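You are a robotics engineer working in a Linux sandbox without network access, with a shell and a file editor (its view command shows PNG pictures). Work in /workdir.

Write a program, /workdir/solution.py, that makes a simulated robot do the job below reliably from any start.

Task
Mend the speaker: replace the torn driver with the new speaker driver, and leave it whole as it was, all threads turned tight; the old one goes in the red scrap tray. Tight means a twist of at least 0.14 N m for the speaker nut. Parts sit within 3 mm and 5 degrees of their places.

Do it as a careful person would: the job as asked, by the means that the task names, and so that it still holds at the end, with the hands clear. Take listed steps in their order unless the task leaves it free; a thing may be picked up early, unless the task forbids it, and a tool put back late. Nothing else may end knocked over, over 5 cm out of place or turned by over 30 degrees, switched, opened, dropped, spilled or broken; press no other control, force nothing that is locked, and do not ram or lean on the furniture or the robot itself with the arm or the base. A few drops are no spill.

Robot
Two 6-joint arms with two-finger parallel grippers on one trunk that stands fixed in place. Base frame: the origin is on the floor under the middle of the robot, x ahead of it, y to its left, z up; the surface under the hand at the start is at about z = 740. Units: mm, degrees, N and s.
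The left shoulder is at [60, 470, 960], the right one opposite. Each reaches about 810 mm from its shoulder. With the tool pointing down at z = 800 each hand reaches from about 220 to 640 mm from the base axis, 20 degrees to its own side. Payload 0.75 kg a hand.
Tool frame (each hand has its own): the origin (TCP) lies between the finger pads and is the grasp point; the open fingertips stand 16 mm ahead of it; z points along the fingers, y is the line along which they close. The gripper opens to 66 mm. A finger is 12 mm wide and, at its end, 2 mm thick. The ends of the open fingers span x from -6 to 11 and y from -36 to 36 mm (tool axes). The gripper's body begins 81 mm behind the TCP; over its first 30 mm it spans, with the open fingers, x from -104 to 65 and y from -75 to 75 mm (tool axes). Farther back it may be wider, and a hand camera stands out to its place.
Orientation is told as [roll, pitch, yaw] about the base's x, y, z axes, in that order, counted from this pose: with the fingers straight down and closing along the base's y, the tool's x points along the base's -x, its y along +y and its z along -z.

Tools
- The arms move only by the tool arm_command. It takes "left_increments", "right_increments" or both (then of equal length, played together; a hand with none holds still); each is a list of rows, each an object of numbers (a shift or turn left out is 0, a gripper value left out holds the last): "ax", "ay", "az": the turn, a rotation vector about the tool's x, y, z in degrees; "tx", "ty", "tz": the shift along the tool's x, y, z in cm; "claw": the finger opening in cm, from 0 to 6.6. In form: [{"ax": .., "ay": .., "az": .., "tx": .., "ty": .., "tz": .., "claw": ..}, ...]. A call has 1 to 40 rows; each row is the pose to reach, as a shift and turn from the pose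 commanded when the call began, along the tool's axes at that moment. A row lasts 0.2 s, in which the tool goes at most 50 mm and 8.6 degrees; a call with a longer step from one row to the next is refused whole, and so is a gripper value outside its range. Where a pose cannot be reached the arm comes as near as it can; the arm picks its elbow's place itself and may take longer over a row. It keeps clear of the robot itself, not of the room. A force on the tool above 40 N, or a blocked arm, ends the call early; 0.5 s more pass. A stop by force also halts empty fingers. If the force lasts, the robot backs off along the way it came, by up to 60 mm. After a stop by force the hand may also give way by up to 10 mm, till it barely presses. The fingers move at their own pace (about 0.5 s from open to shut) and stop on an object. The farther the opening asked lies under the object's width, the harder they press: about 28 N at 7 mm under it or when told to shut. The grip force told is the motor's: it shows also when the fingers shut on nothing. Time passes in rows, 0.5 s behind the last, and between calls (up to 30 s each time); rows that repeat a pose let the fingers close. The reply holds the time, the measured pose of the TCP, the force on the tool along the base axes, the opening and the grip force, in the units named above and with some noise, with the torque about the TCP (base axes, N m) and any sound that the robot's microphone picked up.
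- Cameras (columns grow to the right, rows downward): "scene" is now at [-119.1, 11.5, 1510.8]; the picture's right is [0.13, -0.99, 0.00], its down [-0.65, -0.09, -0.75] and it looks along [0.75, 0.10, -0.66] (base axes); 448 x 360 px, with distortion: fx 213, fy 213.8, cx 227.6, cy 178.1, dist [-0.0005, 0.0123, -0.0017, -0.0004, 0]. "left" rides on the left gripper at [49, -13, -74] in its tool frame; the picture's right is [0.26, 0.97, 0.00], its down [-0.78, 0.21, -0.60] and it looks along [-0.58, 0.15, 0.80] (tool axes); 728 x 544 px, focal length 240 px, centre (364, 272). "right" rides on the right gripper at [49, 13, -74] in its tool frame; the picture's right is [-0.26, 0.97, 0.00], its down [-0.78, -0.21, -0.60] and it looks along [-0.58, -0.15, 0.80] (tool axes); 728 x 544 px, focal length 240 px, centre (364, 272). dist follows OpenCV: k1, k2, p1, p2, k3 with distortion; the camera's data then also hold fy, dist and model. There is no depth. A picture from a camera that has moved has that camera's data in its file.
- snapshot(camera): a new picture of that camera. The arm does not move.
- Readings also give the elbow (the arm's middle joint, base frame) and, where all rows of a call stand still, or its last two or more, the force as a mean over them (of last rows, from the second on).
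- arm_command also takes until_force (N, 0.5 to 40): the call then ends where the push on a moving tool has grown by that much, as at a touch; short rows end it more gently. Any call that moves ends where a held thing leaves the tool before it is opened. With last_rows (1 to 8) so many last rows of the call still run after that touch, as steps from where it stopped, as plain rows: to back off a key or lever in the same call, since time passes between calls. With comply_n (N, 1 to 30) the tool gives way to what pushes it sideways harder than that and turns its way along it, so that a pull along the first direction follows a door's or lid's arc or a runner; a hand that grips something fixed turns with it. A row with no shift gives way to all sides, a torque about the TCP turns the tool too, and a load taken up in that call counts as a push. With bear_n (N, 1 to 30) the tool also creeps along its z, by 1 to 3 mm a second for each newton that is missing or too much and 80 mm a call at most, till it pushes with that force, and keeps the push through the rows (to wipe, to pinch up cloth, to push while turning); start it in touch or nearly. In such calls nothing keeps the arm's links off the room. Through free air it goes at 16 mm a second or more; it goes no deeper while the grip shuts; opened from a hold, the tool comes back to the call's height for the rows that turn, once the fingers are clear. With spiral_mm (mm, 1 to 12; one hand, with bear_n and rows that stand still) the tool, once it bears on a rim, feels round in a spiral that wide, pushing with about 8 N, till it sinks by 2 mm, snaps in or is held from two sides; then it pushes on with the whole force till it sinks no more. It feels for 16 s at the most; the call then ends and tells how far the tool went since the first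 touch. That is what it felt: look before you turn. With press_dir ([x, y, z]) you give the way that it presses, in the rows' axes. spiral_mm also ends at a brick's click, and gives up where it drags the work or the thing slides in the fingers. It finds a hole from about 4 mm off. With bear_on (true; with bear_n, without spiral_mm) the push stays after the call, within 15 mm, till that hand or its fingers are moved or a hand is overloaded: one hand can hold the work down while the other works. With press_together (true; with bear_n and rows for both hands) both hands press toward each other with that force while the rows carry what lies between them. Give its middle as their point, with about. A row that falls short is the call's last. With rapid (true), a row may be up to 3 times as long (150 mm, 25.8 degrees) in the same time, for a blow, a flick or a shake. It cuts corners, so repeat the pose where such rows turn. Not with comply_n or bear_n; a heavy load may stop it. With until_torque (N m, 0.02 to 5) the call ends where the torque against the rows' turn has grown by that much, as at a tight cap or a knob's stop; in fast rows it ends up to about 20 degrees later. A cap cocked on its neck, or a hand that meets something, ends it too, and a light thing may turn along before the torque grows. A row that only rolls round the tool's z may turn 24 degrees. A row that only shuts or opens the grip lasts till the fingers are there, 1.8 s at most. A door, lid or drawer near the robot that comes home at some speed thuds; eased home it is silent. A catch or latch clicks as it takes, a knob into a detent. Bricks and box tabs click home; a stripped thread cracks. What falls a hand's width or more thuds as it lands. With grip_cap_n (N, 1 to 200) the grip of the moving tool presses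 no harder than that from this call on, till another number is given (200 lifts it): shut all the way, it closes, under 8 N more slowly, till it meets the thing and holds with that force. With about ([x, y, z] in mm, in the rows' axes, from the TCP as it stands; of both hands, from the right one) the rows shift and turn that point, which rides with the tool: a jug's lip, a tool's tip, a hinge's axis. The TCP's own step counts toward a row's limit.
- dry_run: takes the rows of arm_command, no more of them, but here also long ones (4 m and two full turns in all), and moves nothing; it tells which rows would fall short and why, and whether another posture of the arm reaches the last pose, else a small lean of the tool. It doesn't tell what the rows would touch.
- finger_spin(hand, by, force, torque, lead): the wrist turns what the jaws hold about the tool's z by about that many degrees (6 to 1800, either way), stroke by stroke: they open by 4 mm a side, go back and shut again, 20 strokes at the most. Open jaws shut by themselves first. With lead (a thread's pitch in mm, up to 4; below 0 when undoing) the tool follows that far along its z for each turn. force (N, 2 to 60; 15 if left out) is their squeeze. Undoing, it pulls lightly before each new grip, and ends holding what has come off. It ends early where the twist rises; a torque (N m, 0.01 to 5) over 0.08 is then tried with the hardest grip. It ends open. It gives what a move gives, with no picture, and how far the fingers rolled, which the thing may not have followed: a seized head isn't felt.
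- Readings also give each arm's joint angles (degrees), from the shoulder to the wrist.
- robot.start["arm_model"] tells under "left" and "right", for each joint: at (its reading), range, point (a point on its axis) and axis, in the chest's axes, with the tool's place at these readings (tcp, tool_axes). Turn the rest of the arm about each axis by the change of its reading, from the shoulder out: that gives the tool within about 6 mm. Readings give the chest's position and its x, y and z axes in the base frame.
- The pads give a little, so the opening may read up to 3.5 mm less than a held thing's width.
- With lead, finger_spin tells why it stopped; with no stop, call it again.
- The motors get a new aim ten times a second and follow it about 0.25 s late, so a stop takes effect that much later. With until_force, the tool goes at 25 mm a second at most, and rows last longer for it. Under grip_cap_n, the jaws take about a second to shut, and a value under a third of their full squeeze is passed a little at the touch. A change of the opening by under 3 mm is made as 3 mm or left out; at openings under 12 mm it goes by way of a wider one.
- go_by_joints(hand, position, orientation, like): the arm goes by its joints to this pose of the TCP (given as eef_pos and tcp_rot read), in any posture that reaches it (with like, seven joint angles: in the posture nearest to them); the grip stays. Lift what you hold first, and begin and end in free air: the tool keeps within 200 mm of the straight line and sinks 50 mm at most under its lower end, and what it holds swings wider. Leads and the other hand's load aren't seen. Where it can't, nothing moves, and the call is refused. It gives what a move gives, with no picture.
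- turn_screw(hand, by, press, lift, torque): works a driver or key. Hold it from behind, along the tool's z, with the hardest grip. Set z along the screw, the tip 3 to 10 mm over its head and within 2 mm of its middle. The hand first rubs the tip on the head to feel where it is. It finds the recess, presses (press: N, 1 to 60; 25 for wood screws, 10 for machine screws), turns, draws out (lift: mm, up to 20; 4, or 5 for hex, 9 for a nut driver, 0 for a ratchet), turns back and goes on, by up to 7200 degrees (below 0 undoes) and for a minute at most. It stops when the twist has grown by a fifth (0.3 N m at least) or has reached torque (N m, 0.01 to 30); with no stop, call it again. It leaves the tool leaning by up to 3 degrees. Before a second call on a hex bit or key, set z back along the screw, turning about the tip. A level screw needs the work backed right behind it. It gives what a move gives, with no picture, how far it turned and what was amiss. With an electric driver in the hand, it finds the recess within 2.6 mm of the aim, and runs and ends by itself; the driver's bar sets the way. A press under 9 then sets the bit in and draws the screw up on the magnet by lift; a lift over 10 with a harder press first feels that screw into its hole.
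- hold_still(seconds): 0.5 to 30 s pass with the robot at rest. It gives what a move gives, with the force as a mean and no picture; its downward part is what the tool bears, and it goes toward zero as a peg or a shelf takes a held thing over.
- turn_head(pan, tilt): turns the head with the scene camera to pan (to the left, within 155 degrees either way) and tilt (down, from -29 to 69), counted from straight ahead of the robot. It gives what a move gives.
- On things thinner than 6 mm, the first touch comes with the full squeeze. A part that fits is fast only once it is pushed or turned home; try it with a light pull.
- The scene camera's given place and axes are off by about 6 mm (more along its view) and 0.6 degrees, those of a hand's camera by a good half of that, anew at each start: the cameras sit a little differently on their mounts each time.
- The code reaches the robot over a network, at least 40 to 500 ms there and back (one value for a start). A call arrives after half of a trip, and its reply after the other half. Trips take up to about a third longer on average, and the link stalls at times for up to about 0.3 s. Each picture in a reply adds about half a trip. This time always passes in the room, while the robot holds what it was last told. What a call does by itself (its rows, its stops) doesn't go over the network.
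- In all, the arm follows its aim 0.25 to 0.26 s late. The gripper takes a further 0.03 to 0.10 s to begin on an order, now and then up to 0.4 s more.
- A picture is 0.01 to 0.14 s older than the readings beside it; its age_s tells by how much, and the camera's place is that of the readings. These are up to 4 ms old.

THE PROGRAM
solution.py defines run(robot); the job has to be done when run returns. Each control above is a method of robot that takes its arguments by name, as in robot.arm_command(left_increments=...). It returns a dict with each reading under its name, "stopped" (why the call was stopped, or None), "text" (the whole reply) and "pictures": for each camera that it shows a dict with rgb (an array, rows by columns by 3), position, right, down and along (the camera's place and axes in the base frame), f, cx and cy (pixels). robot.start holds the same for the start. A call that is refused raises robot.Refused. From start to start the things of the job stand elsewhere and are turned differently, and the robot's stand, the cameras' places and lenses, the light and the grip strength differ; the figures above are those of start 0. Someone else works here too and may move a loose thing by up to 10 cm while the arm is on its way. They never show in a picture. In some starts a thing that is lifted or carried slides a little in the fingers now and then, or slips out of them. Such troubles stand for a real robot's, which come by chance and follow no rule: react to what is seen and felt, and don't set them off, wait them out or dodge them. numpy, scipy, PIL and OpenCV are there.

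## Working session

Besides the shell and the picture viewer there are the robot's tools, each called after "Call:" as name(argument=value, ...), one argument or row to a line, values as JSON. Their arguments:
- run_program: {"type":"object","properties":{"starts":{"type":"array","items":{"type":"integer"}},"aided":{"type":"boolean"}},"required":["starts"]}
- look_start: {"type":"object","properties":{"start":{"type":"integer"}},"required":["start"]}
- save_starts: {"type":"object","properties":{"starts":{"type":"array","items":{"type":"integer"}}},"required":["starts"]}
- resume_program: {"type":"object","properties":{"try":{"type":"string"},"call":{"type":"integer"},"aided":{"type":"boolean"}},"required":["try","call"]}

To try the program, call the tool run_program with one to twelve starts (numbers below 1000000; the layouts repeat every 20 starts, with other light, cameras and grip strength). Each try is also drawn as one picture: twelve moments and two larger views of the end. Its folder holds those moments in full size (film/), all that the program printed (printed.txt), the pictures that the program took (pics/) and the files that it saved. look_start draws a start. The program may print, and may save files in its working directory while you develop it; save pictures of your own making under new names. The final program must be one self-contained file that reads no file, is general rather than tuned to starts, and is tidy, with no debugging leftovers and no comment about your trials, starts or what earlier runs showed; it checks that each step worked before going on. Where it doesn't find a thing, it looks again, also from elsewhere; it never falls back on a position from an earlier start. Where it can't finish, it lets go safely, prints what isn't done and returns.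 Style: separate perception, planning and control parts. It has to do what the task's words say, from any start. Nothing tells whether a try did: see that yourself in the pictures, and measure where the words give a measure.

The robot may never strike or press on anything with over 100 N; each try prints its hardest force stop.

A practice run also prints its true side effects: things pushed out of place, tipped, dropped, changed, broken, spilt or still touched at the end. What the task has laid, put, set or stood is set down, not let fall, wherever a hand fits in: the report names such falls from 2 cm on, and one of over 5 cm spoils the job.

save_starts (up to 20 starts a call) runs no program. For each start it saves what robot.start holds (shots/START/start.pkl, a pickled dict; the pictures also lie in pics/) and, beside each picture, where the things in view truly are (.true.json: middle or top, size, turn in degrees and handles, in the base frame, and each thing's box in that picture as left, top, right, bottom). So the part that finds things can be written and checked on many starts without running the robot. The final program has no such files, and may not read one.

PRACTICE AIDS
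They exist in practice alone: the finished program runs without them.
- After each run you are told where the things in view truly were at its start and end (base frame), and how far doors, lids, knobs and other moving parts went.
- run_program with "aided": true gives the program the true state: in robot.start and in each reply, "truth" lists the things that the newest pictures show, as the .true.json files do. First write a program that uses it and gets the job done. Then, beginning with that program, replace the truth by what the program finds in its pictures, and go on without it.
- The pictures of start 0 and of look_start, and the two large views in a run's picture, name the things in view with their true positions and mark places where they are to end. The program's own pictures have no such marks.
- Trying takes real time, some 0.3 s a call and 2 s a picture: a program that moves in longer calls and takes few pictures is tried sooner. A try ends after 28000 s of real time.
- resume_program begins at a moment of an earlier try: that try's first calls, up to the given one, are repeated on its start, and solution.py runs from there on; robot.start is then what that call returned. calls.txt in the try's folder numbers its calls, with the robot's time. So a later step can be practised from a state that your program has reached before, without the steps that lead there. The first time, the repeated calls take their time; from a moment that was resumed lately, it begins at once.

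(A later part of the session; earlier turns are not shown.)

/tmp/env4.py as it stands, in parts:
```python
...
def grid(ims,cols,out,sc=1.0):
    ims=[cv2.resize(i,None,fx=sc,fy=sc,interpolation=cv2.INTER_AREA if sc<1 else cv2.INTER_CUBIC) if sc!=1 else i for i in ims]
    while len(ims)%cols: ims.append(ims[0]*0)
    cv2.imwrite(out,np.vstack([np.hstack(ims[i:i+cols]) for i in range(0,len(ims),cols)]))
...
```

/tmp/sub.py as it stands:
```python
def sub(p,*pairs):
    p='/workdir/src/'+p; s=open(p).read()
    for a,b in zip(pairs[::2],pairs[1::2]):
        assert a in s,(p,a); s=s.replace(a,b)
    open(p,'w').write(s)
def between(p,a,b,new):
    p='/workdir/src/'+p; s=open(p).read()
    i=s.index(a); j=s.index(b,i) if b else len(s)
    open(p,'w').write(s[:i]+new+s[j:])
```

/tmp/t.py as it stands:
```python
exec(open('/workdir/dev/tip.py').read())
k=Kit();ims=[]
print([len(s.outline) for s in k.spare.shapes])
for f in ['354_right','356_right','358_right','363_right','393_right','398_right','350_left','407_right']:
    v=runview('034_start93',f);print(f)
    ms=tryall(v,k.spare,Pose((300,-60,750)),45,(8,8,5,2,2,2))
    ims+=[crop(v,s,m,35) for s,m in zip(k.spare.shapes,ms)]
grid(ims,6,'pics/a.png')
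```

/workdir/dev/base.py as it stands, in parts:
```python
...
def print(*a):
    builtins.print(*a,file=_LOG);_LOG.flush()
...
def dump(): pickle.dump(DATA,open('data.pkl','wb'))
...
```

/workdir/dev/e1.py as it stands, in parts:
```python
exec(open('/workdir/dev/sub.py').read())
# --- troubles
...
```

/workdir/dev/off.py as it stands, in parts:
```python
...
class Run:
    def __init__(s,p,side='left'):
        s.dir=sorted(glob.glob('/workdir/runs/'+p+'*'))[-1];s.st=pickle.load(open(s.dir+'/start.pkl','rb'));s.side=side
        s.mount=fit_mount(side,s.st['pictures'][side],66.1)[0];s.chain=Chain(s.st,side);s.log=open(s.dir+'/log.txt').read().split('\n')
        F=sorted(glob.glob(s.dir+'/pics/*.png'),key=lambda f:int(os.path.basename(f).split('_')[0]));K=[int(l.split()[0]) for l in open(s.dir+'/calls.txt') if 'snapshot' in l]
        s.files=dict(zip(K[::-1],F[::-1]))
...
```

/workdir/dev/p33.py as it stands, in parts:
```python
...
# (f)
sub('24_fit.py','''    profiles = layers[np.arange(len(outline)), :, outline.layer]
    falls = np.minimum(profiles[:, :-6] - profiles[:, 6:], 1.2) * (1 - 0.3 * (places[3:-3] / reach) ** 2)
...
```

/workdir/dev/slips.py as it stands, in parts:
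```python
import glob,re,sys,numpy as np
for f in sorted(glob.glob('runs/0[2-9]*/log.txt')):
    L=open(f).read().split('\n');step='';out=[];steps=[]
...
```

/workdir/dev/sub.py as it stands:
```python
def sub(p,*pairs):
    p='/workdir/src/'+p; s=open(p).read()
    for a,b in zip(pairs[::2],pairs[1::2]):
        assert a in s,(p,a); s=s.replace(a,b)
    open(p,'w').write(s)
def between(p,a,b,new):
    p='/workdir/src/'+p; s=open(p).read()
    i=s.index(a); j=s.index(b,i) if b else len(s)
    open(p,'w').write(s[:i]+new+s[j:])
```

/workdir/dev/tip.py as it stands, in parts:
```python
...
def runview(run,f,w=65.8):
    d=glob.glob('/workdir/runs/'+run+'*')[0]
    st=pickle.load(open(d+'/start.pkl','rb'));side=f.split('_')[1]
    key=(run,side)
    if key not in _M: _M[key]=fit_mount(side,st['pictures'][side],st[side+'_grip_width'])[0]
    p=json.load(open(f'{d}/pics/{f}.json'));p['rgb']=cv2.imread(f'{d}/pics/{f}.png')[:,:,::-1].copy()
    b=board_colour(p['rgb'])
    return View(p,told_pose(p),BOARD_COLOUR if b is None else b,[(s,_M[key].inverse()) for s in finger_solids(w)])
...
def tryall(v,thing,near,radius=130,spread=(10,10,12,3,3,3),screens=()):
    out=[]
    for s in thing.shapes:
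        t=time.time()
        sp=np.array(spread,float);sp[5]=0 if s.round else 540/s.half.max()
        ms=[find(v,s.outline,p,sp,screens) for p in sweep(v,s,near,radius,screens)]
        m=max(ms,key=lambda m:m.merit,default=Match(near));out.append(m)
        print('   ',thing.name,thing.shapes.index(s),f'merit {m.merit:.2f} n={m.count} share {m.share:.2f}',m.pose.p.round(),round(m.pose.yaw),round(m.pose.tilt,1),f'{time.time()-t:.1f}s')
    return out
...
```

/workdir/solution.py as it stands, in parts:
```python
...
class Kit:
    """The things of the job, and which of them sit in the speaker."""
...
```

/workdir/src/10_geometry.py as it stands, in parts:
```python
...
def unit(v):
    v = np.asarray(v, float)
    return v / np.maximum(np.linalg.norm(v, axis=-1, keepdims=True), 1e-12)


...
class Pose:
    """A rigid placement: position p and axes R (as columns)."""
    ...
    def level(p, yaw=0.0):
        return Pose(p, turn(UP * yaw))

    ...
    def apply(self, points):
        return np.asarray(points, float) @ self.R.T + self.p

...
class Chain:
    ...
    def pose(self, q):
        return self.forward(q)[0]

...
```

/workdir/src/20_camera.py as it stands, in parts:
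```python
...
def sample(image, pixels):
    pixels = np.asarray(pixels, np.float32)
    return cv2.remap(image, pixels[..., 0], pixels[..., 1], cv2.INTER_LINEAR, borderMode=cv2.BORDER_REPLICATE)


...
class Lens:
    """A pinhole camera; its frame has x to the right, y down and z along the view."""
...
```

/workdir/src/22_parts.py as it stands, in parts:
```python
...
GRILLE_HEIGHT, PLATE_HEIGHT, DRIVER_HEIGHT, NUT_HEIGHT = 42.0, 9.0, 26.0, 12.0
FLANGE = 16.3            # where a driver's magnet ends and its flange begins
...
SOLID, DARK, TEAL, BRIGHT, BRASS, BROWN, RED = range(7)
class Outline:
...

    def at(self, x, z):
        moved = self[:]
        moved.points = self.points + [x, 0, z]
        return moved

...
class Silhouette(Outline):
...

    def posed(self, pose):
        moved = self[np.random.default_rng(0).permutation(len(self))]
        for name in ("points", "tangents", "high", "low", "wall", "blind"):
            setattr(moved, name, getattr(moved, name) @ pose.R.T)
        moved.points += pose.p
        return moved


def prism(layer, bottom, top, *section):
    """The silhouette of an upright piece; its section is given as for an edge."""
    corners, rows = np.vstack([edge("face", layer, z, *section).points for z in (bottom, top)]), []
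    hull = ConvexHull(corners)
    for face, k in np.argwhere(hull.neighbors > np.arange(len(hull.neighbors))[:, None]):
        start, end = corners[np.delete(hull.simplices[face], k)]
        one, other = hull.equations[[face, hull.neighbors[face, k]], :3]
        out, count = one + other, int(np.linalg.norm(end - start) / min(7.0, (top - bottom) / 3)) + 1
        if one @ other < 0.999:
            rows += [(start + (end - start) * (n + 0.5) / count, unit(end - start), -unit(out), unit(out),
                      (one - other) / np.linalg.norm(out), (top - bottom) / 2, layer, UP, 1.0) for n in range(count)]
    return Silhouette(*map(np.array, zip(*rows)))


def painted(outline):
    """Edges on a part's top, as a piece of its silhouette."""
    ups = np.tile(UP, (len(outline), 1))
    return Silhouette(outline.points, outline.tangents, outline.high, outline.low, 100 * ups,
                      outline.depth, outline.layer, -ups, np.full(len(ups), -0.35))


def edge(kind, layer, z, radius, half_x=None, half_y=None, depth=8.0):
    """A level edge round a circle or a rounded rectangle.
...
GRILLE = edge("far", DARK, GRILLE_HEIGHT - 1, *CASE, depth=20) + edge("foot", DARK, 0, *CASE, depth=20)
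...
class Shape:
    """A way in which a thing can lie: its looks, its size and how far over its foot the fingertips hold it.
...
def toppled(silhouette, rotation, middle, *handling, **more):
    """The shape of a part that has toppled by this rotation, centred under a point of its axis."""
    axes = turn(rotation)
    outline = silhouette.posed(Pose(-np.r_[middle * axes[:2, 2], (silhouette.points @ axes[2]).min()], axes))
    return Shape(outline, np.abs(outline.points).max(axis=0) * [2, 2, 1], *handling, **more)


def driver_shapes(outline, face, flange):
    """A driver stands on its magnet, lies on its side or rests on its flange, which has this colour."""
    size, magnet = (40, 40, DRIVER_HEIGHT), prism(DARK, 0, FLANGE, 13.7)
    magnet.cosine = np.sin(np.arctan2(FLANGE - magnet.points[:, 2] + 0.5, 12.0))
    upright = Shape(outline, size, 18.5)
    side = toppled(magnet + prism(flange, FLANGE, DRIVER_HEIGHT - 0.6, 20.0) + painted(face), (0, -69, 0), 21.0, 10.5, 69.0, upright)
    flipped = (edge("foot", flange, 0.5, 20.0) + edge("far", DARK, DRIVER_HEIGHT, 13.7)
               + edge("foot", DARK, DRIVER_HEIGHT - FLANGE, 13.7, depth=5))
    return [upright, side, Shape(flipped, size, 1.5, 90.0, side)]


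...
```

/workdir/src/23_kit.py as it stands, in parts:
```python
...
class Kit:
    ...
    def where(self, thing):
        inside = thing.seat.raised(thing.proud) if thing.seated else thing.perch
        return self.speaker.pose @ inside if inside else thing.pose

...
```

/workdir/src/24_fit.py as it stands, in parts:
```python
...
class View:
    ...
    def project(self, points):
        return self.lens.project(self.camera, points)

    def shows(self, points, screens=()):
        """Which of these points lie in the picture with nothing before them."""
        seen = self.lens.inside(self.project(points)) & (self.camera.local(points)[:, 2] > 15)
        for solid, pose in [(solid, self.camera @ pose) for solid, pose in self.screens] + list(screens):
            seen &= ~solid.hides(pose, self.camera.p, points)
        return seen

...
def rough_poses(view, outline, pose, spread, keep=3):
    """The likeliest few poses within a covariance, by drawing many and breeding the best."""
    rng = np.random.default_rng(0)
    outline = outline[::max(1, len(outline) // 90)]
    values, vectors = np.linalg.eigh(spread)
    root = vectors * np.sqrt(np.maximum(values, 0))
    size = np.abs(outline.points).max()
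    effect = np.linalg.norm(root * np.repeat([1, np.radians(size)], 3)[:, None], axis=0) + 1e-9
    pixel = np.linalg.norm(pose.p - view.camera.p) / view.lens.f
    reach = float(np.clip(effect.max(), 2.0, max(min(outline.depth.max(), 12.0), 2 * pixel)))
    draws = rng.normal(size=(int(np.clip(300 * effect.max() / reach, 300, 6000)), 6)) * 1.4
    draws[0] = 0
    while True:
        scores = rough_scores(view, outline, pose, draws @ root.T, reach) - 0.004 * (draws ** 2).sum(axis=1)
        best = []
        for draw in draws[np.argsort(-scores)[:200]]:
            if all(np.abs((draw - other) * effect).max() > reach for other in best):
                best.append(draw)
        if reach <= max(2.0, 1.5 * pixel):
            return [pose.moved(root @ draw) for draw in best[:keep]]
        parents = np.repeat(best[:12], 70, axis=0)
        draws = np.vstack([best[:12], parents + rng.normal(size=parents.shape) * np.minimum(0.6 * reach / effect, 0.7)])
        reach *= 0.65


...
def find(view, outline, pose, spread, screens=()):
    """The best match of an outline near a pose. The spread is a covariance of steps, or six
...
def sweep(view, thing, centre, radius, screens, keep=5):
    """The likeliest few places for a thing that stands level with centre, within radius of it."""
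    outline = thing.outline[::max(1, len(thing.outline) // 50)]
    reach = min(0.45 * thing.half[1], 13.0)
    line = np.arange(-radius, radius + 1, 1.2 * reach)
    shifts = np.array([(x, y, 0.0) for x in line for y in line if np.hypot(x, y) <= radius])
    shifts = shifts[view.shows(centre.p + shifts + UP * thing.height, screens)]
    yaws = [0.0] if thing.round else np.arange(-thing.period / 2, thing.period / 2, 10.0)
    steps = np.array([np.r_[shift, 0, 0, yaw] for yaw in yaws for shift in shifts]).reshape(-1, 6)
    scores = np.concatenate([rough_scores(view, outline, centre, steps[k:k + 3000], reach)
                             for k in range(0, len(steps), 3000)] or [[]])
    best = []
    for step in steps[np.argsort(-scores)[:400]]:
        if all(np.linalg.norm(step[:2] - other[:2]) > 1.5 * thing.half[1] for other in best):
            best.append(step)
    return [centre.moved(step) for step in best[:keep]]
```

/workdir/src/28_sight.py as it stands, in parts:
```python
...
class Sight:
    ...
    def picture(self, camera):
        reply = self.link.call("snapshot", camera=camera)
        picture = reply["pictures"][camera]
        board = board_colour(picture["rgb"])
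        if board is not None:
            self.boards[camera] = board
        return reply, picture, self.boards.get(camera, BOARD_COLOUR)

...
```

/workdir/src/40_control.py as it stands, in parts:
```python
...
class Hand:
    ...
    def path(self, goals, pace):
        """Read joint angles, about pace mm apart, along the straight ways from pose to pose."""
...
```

View /workdir/pics/a.png

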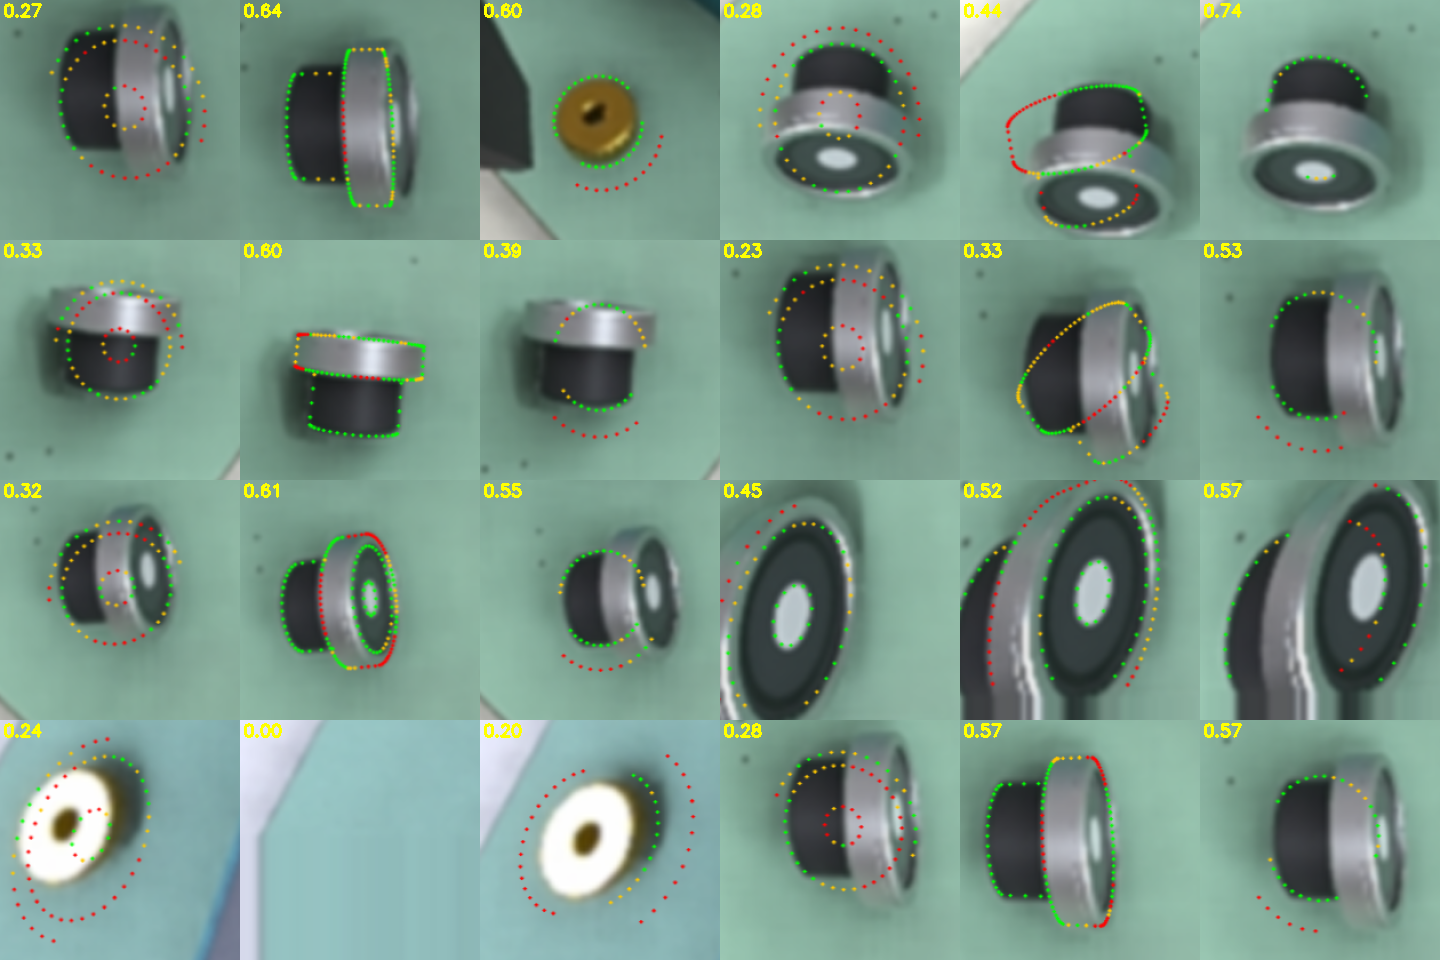

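```bash
cd /workdir && cat > /tmp/e3.py <<'E'
exec(open('/workdir/dev/sub.py').read())
sub('22_parts.py','int(np.linalg.norm(end - start) / min(7.0, (top - bottom) / 3)) + 1','int(np.linalg.norm(end - start) / 5) + 1',
'''    def at(self, x, z):''','''    def thinned(self, count):
        return self[::max(1, len(self) // count)]

    def at(self, x, z):''',
'''    def posed(self, pose):''','''    def thinned(self, count):
        return self[:3 * count]

    def posed(self, pose):''',
'''    upright = Shape(outline, size, 18.5)
    side = toppled(magnet + prism(flange, FLANGE, DRIVER_HEIGHT - 0.6, 20.0) + painted(face), (0, -69, 0), 21.0, 10.5, 69.0, upright)
    flipped = (edge("foot", flange, 0.5, 20.0) + edge("far", DARK, DRIVER_HEIGHT, 13.7)
               + edge("foot", DARK, DRIVER_HEIGHT - FLANGE, 13.7, depth=5))
''','''    rim = prism(flange, FLANGE, DRIVER_HEIGHT - 0.6, 20.0).posed(Pose())[::2]       # metal has faint edges
    upright = Shape(outline, size, 18.5)
    side = toppled(magnet + rim + painted(face), (0, -69, 0), 21.0, 10.5, 69.0, upright)
    flipped = (edge("far", DARK, DRIVER_HEIGHT, 13.7) + edge("foot", DARK, DRIVER_HEIGHT - FLANGE, 13.7, depth=5)
               + (edge("far", flange, DRIVER_HEIGHT - FLANGE, 20.0) + edge("foot", flange, 0.5, 20.0))[::2])
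''')
sub('24_fit.py','outline[::max(1, len(outline) // 90)]','outline.thinned(90)','thing.outline[::max(1, len(thing.outline) // 50)]','thing.outline.thinned(50)')
E
python3 /tmp/e3.py; python3 /tmp/t.py
```

```text
[84, 336, 108]
354_right
    new driver 0 merit 0.27 n=67 share 0.30 [296. -67. 741.] 0 2.4 1.9s
    new driver 1 merit 0.64 n=47 share 0.72 [306. -69. 742.] 134 1.1 2.4s
    new driver 2 merit 0.56 n=48 share 0.62 [276.  38. 696.] 0 4.0 2.0s
356_right
    new driver 0 merit 0.28 n=69 share 0.30 [303. -63. 769.] 0 1.3 1.9s
    new driver 1 merit 0.73 n=97 share 0.77 [306. -67. 746.] 134 0.5 3.8s
    new driver 2 merit 0.59 n=45 share 0.67 [301. -61. 745.] 0 7.2 1.9s
358_right
    new driver 0 merit 0.33 n=66 share 0.36 [295. -62. 729.] 0 4.1 1.7s
    new driver 1 merit 0.68 n=51 share 0.76 [302. -68. 739.] 132 1.9 2.3s
    new driver 2 merit 0.42 n=44 share 0.48 [295. -63. 741.] 0 1.0 2.0s
363_right
    new driver 0 merit 0.23 n=67 share 0.25 [296. -67. 742.] 0 1.8 1.9s
    new driver 1 merit 0.68 n=47 share 0.77 [305. -68. 744.] 135 2.0 2.4s
    new driver 2 merit 0.53 n=45 share 0.60 [297. -62. 742.] 0 4.6 2.0s
393_right
    new driver 0 merit 0.32 n=66 share 0.35 [293. -70. 756.] 0 1.2 1.9s
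    new driver 1 merit 0.40 n=49 share 0.45 [303. -54. 742.] -145 0.4 2.3s
    new driver 2 merit 0.54 n=46 share 0.61 [297. -55. 730.] 0 0.9 1.9s
398_right
    new driver 0 merit 0.45 n=56 share 0.50 [307. -75. 735.] 1 16.6 1.5s
    new driver 1 merit 0.67 n=75 share 0.72 [303. -72. 750.] 135 0.8 3.2s
    new driver 2 merit 0.51 n=39 share 0.59 [293. -62. 747.] 0 4.4 1.9s
350_left
    new driver 0 merit 0.24 n=66 share 0.26 [276.  15. 733.] 0 9.1 0.4s
    new driver 1 merit 0.00 n=0 share 0.00 [300. -60. 750.] 0 0.0 0.0s
    new driver 2 merit 0.20 n=48 share 0.23 [265.  14. 730.] 0 5.1 0.4s
407_right
    new driver 0 merit 0.28 n=66 share 0.30 [299. -62. 720.] 0 3.4 1.8s
    new driver 1 merit 0.68 n=47 share 0.77 [305. -69. 744.] 134 1.3 2.3s
    new driver 2 merit 0.56 n=48 share 0.62 [276.  37. 696.] 0 3.8 1.9s
```

View /workdir/pics/a.png

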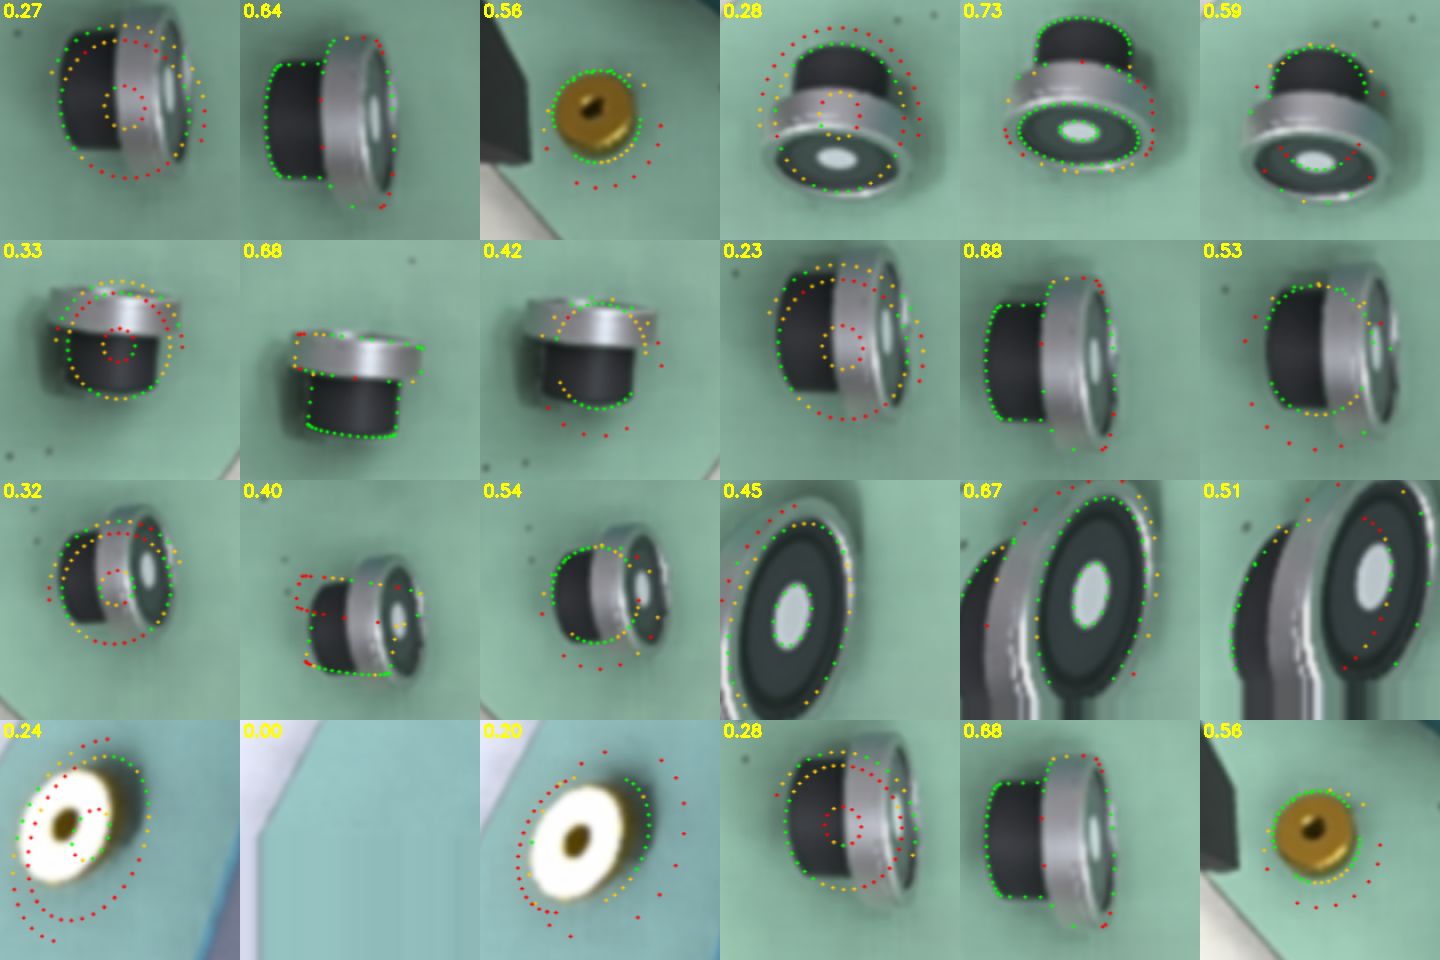

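```bash
cd /workdir && cat > /tmp/e4.py <<'E'
exec(open('/workdir/dev/sub.py').read())
sub('22_parts.py','''    rim = prism(flange, FLANGE, DRIVER_HEIGHT - 0.6, 20.0).posed(Pose())[::2]       # metal has faint edges
''','''    rim = prism(flange, FLANGE, DRIVER_HEIGHT - 0.6, 20.0)
    rim = rim[rim.tangents[:, 2] == 0][::2]
    rim.cosine[rim.points[:, 2] > FLANGE + 1] = -1.0        # the front of the metal mirrors the board
''')
E
python3 /tmp/e4.py; sed -i 's/else 540\/s.half.max()/else 6 if s.half.max()>60 or s.height>60 else 90/' dev/tip.py; python3 /tmp/t.py
```

```text
[84, 300, 108]
354_right
    new driver 0 merit 0.27 n=67 share 0.30 [296. -67. 741.] 0 2.4 1.8s
    new driver 1 merit 0.80 n=38 share 0.92 [305. -70. 748.] 132 1.4 4.1s
    new driver 2 merit 0.56 n=48 share 0.62 [276.  38. 696.] 0 4.0 2.0s
356_right
    new driver 0 merit 0.28 n=69 share 0.30 [303. -63. 769.] 0 1.3 1.9s
    new driver 1 merit 0.83 n=86 share 0.88 [306. -67. 746.] 134 0.3 3.1s
    new driver 2 merit 0.59 n=45 share 0.67 [301. -61. 745.] 0 7.2 1.9s
358_right
    new driver 0 merit 0.33 n=66 share 0.36 [295. -62. 729.] 0 4.1 1.6s
    new driver 1 merit 0.74 n=40 share 0.85 [303. -67. 749.] 134 1.5 3.0s
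    new driver 2 merit 0.42 n=44 share 0.48 [295. -63. 741.] 0 1.0 2.0s
363_right
    new driver 0 merit 0.23 n=67 share 0.25 [296. -67. 742.] 0 1.8 1.8s
    new driver 1 merit 0.73 n=38 share 0.84 [305. -70. 748.] 133 0.6 2.8s
    new driver 2 merit 0.53 n=45 share 0.60 [297. -62. 742.] 0 4.6 1.9s
393_right
    new driver 0 merit 0.32 n=66 share 0.35 [293. -70. 756.] 0 1.2 1.8s
    new driver 1 merit 0.85 n=86 share 0.91 [303. -68. 748.] 133 0.7 1.9s
    new driver 2 merit 0.54 n=46 share 0.61 [297. -55. 730.] 0 0.9 1.8s
398_right
    new driver 0 merit 0.45 n=56 share 0.50 [307. -75. 735.] 1 16.6 1.5s
    new driver 1 merit 0.75 n=66 share 0.82 [303. -72. 750.] 135 0.7 3.9s
    new driver 2 merit 0.51 n=39 share 0.59 [293. -62. 747.] 0 4.4 1.8s
350_left
    new driver 0 merit 0.24 n=66 share 0.26 [276.  15. 733.] 0 9.1 0.3s
    new driver 1 merit 0.00 n=0 share 0.00 [300. -60. 750.] 0 0.0 0.0s
    new driver 2 merit 0.20 n=48 share 0.23 [265.  14. 730.] 0 5.1 0.4s
407_right
    new driver 0 merit 0.28 n=66 share 0.30 [299. -62. 720.] 0 3.4 1.7s
    new driver 1 merit 0.73 n=38 share 0.84 [306. -70. 747.] 133 1.1 2.7s
    new driver 2 merit 0.56 n=48 share 0.62 [276.  37. 696.] 0 3.8 1.5s
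```

View /workdir/pics/a.png

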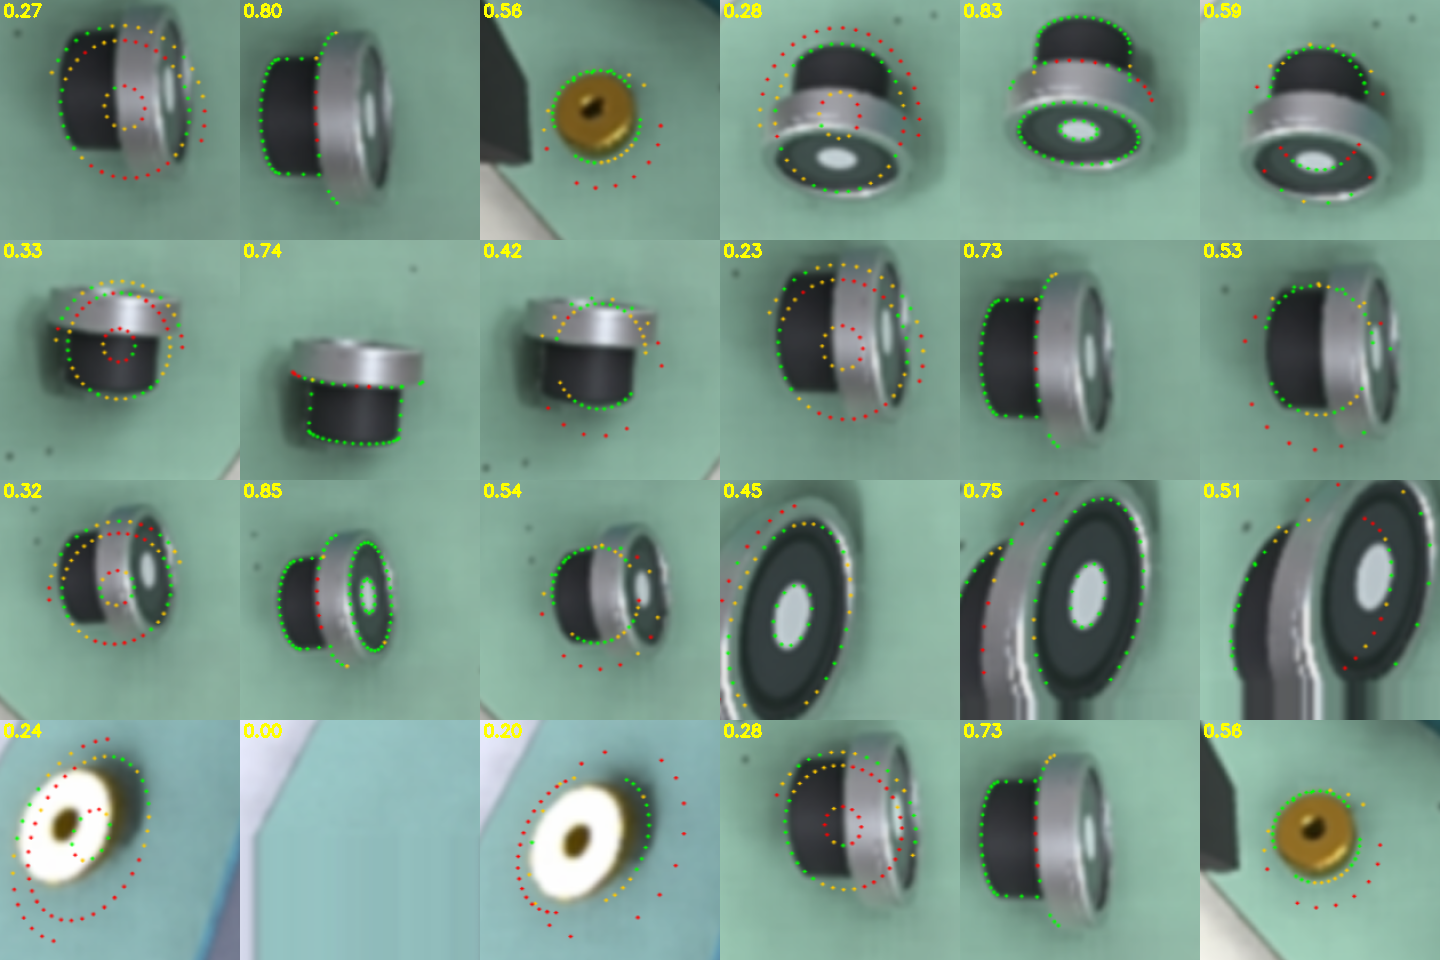

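```bash
cd /workdir && cat > /tmp/e5.py <<'E'
exec(open('/workdir/dev/sub.py').read())
sub('22_parts.py','''    rim.cosine[rim.points[:, 2] > FLANGE + 1] = -1.0        # the front of the metal mirrors the board
''','''    rim.blind = unit(rim.points * [1, 1, 0])                # the flange shows well only beside the magnet
    rim.cosine = np.where(rim.points[:, 2] > FLANGE + 1, -1.0, 0.6)
''')
E
python3 /tmp/e5.py; cat > /tmp/t2.py <<'E'
exec(open('/workdir/dev/tip.py').read())
k=Kit();ims=[];data=[]
for run in ['69','63','70','66','60','81','82','84','87','92']:
    d=glob.glob(f'runs/034_start{run}')[0];L=open(d+'/log.txt').read().split('\n')
    i=[n for n,l in enumerate(L) if 'STEP 14' in l][0];call=int(L[i].split('call ')[1].split()[0])
    at=[l for l in L[i:] if l.startswith('    at ')][0];p=[float(x) for x in at.split('[')[1].split(']')[0].split()];yaw=float(at.split(']')[1].split()[0])
    calls=[l.split() for l in open(d+'/calls.txt')]
    nsnap=sum(1 for c in calls[:call] if c[-1]=='snapshot')
    fs=[os.path.basename(f)[:-4] for f in sorted(glob.glob(d+'/pics/*.png')) if '000_' not in f]
    far=[f for f in fs[:nsnap] if 'right' in f]
    for f in fs[nsnap:nsnap+2]+far[-4:-3]:
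        v=runview('034_start'+run,f)
        m=find(v,GRILLE,Pose.level(p,yaw),[8,8,6,3,3,3])
        print(run,f,round(m.merit,2),m.count,round(np.linalg.norm(m.pose.p-v.camera.p)))
        x,y=np.meshgrid(np.arange(-80,80,.5),np.arange(-22,22,.5));P=m.pose.apply(np.dstack([x,y,0*x+42]).reshape(-1,3))
        g=sample(v.rgb.mean(2),v.project(P).reshape(*x.shape,2));ok=v.shows(P).reshape(x.shape)
        data.append((run,f,m.merit,v.rgb.mean(2),v.camera,m.pose,v.lens.f,ok))
        im=np.clip(g/np.median(g)*110,0,255).astype(np.uint8)*ok;im=cv2.resize(im,None,fx=1.7,fy=1.7);cv2.putText(im,f'{run} {f} {m.merit:.2f}',(3,12),0,.45,255,1);ims.append(im)
grid(ims,3,'pics/a.png');pickle.dump([(r,f,me,g,(c.p,c.R),(p.p,p.R),ff,ok) for r,f,me,g,c,p,ff,ok in data],open('/tmp/gr.pkl','wb'))
E
python3 /tmp/t2.py
```

```text
69 494_left 0.64 92 197
69 496_left 0.89 47 156
69 258_right 0.77 33 228
63 545_left 0.93 92 190
63 547_left 0.9 64 146
63 277_right 0.71 52 217
70 574_left 0.93 89 210
70 576_left 0.92 67 154
70 282_right 0.49 49 284
66 624_left 0.42 68 256
66 626_left 0.34 55 210
66 295_right 0.76 89 160
60 565_left 0.88 92 196
60 567_left 0.89 60 157
60 310_right 0.39 30 283
81 542_left 0.86 92 200
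81 544_left 0.91 64 141
81 258_right 0.52 40 299
82 578_left 0.59 76 250
82 580_left 0.57 70 189
82 287_right 0.56 90 164
84 561_left 0.9 92 191
84 563_left 0.92 66 144
84 276_right 0.6 57 273
87 543_left 0.19 66 262
87 545_left 0.31 45 198
87 296_right 0.68 88 159
92 529_left 0.92 90 205
92 531_left 0.9 64 156
92 294_right 0.61 32 211
```

View /workdir/pics/a.png

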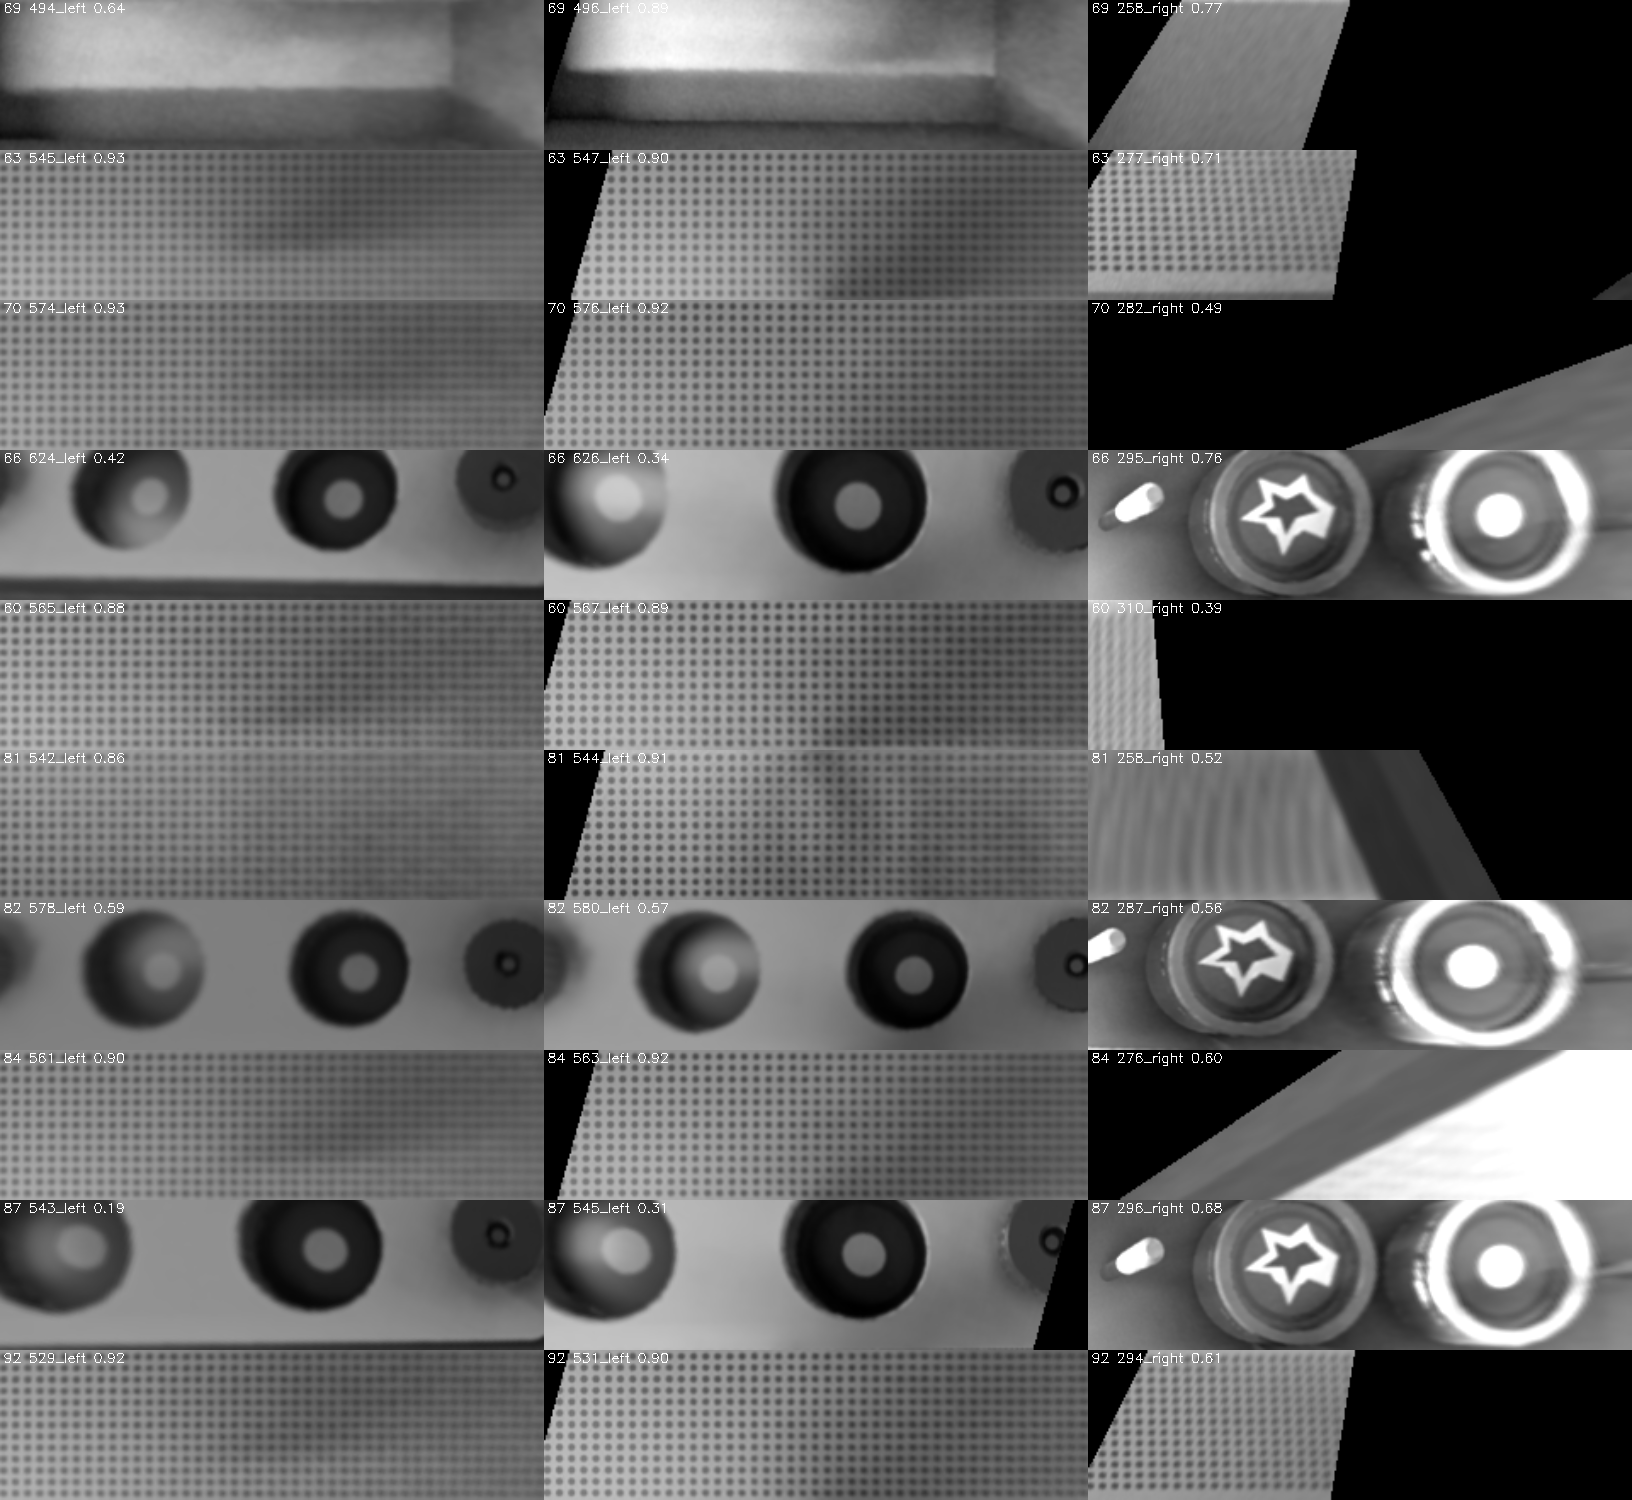

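```bash
cd /workdir && cat > /tmp/t3.py <<'E'
exec(open('/workdir/dev/env.py').read())
for r,f,me,g,c,p,ff,ok in pickle.load(open('/tmp/gr.pkl','rb')):
    L=Lens({'f':ff,'cx':364,'cy':272,'rgb':np.zeros((544,728,3))});cam=Pose(*c);pose=Pose(*p)
    x,y=np.meshgrid(np.arange(-64,64,.5),np.arange(-16,16,1.));P=pose.apply(np.dstack([x,y,0*x+42]).reshape(-1,3))
    shown=ok[12:76:2,32:288]
    out=[]
    for blur in (0,1.0):
        gg=cv2.GaussianBlur(g,(0,0),blur) if blur else g
        top=np.log(sample(gg,L.project(cam,P).reshape(*x.shape,2))+4)
        fine=np.clip(top-cv2.blur(top,(7,1)),-0.1,0.1)*shown
        power=np.abs(np.fft.rfft(fine,axis=1)).mean(0)
        k=30+power[30:46].argmax()
        out.append((k,round(float(power[35:41].max()/(np.median(power[26:50])+1e-6)),1)))
    print(r,f,round(me,2),round(shown.mean(),2),out)
E
python3 /tmp/t3.py
```

```text
69 494_left 0.64 1.0 [(np.int64(33), 1.1), (np.int64(33), 1.1)]
69 496_left 0.89 1.0 [(np.int64(33), 1.2), (np.int64(33), 1.2)]
69 258_right 0.77 0.41 [(np.int64(41), 1.2), (np.int64(41), 1.2)]
63 545_left 0.93 1.0 [(np.int64(36), 20.8), (np.int64(36), 15.5)]
63 547_left 0.9 1.0 [(np.int64(36), 39.3), (np.int64(36), 28.8)]
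63 277_right 0.71 0.47 [(np.int64(34), 9.2), (np.int64(34), 8.3)]
70 574_left 0.93 1.0 [(np.int64(36), 19.2), (np.int64(36), 15.4)]
70 576_left 0.92 1.0 [(np.int64(36), 34.8), (np.int64(36), 27.1)]
70 282_right 0.49 0.12 [(np.int64(37), 1.2), (np.int64(37), 1.3)]
66 624_left 0.42 1.0 [(np.int64(31), 1.3), (np.int64(31), 1.6)]
66 626_left 0.34 1.0 [(np.int64(34), 1.1), (np.int64(34), 1.2)]
66 295_right 0.76 1.0 [(np.int64(30), 1.2), (np.int64(30), 1.2)]
60 565_left 0.88 1.0 [(np.int64(36), 22.3), (np.int64(36), 19.0)]
60 567_left 0.89 1.0 [(np.int64(36), 19.5), (np.int64(36), 21.8)]
60 310_right 0.39 0.04 [(np.int64(39), 1.1), (np.int64(38), 1.1)]
81 542_left 0.86 1.0 [(np.int64(36), 18.1), (np.int64(36), 14.3)]
81 544_left 0.91 1.0 [(np.int64(36), 39.7), (np.int64(36), 26.8)]
81 258_right 0.52 0.73 [(np.int64(36), 1.7), (np.int64(30), 1.3)]
82 578_left 0.59 1.0 [(np.int64(30), 1.3), (np.int64(30), 1.2)]
82 580_left 0.57 1.0 [(np.int64(31), 1.2), (np.int64(31), 1.2)]
82 287_right 0.56 1.0 [(np.int64(33), 1.0), (np.int64(33), 1.1)]
84 561_left 0.9 1.0 [(np.int64(36), 21.5), (np.int64(36), 16.7)]
84 563_left 0.92 1.0 [(np.int64(36), 37.7), (np.int64(36), 28.5)]
84 276_right 0.6 0.79 [(np.int64(42), 1.2), (np.int64(45), 1.6)]
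87 543_left 0.19 1.0 [(np.int64(33), 1.1), (np.int64(31), 1.2)]
87 545_left 0.31 1.0 [(np.int64(33), 1.3), (np.int64(33), 1.5)]
87 296_right 0.68 1.0 [(np.int64(30), 1.3), (np.int64(30), 1.2)]
92 529_left 0.92 1.0 [(np.int64(36), 21.4), (np.int64(36), 15.4)]
92 531_left 0.9 1.0 [(np.int64(36), 22.1), (np.int64(36), 23.6)]
92 294_right 0.61 0.46 [(np.int64(35), 13.2), (np.int64(35), 11.0)]
```

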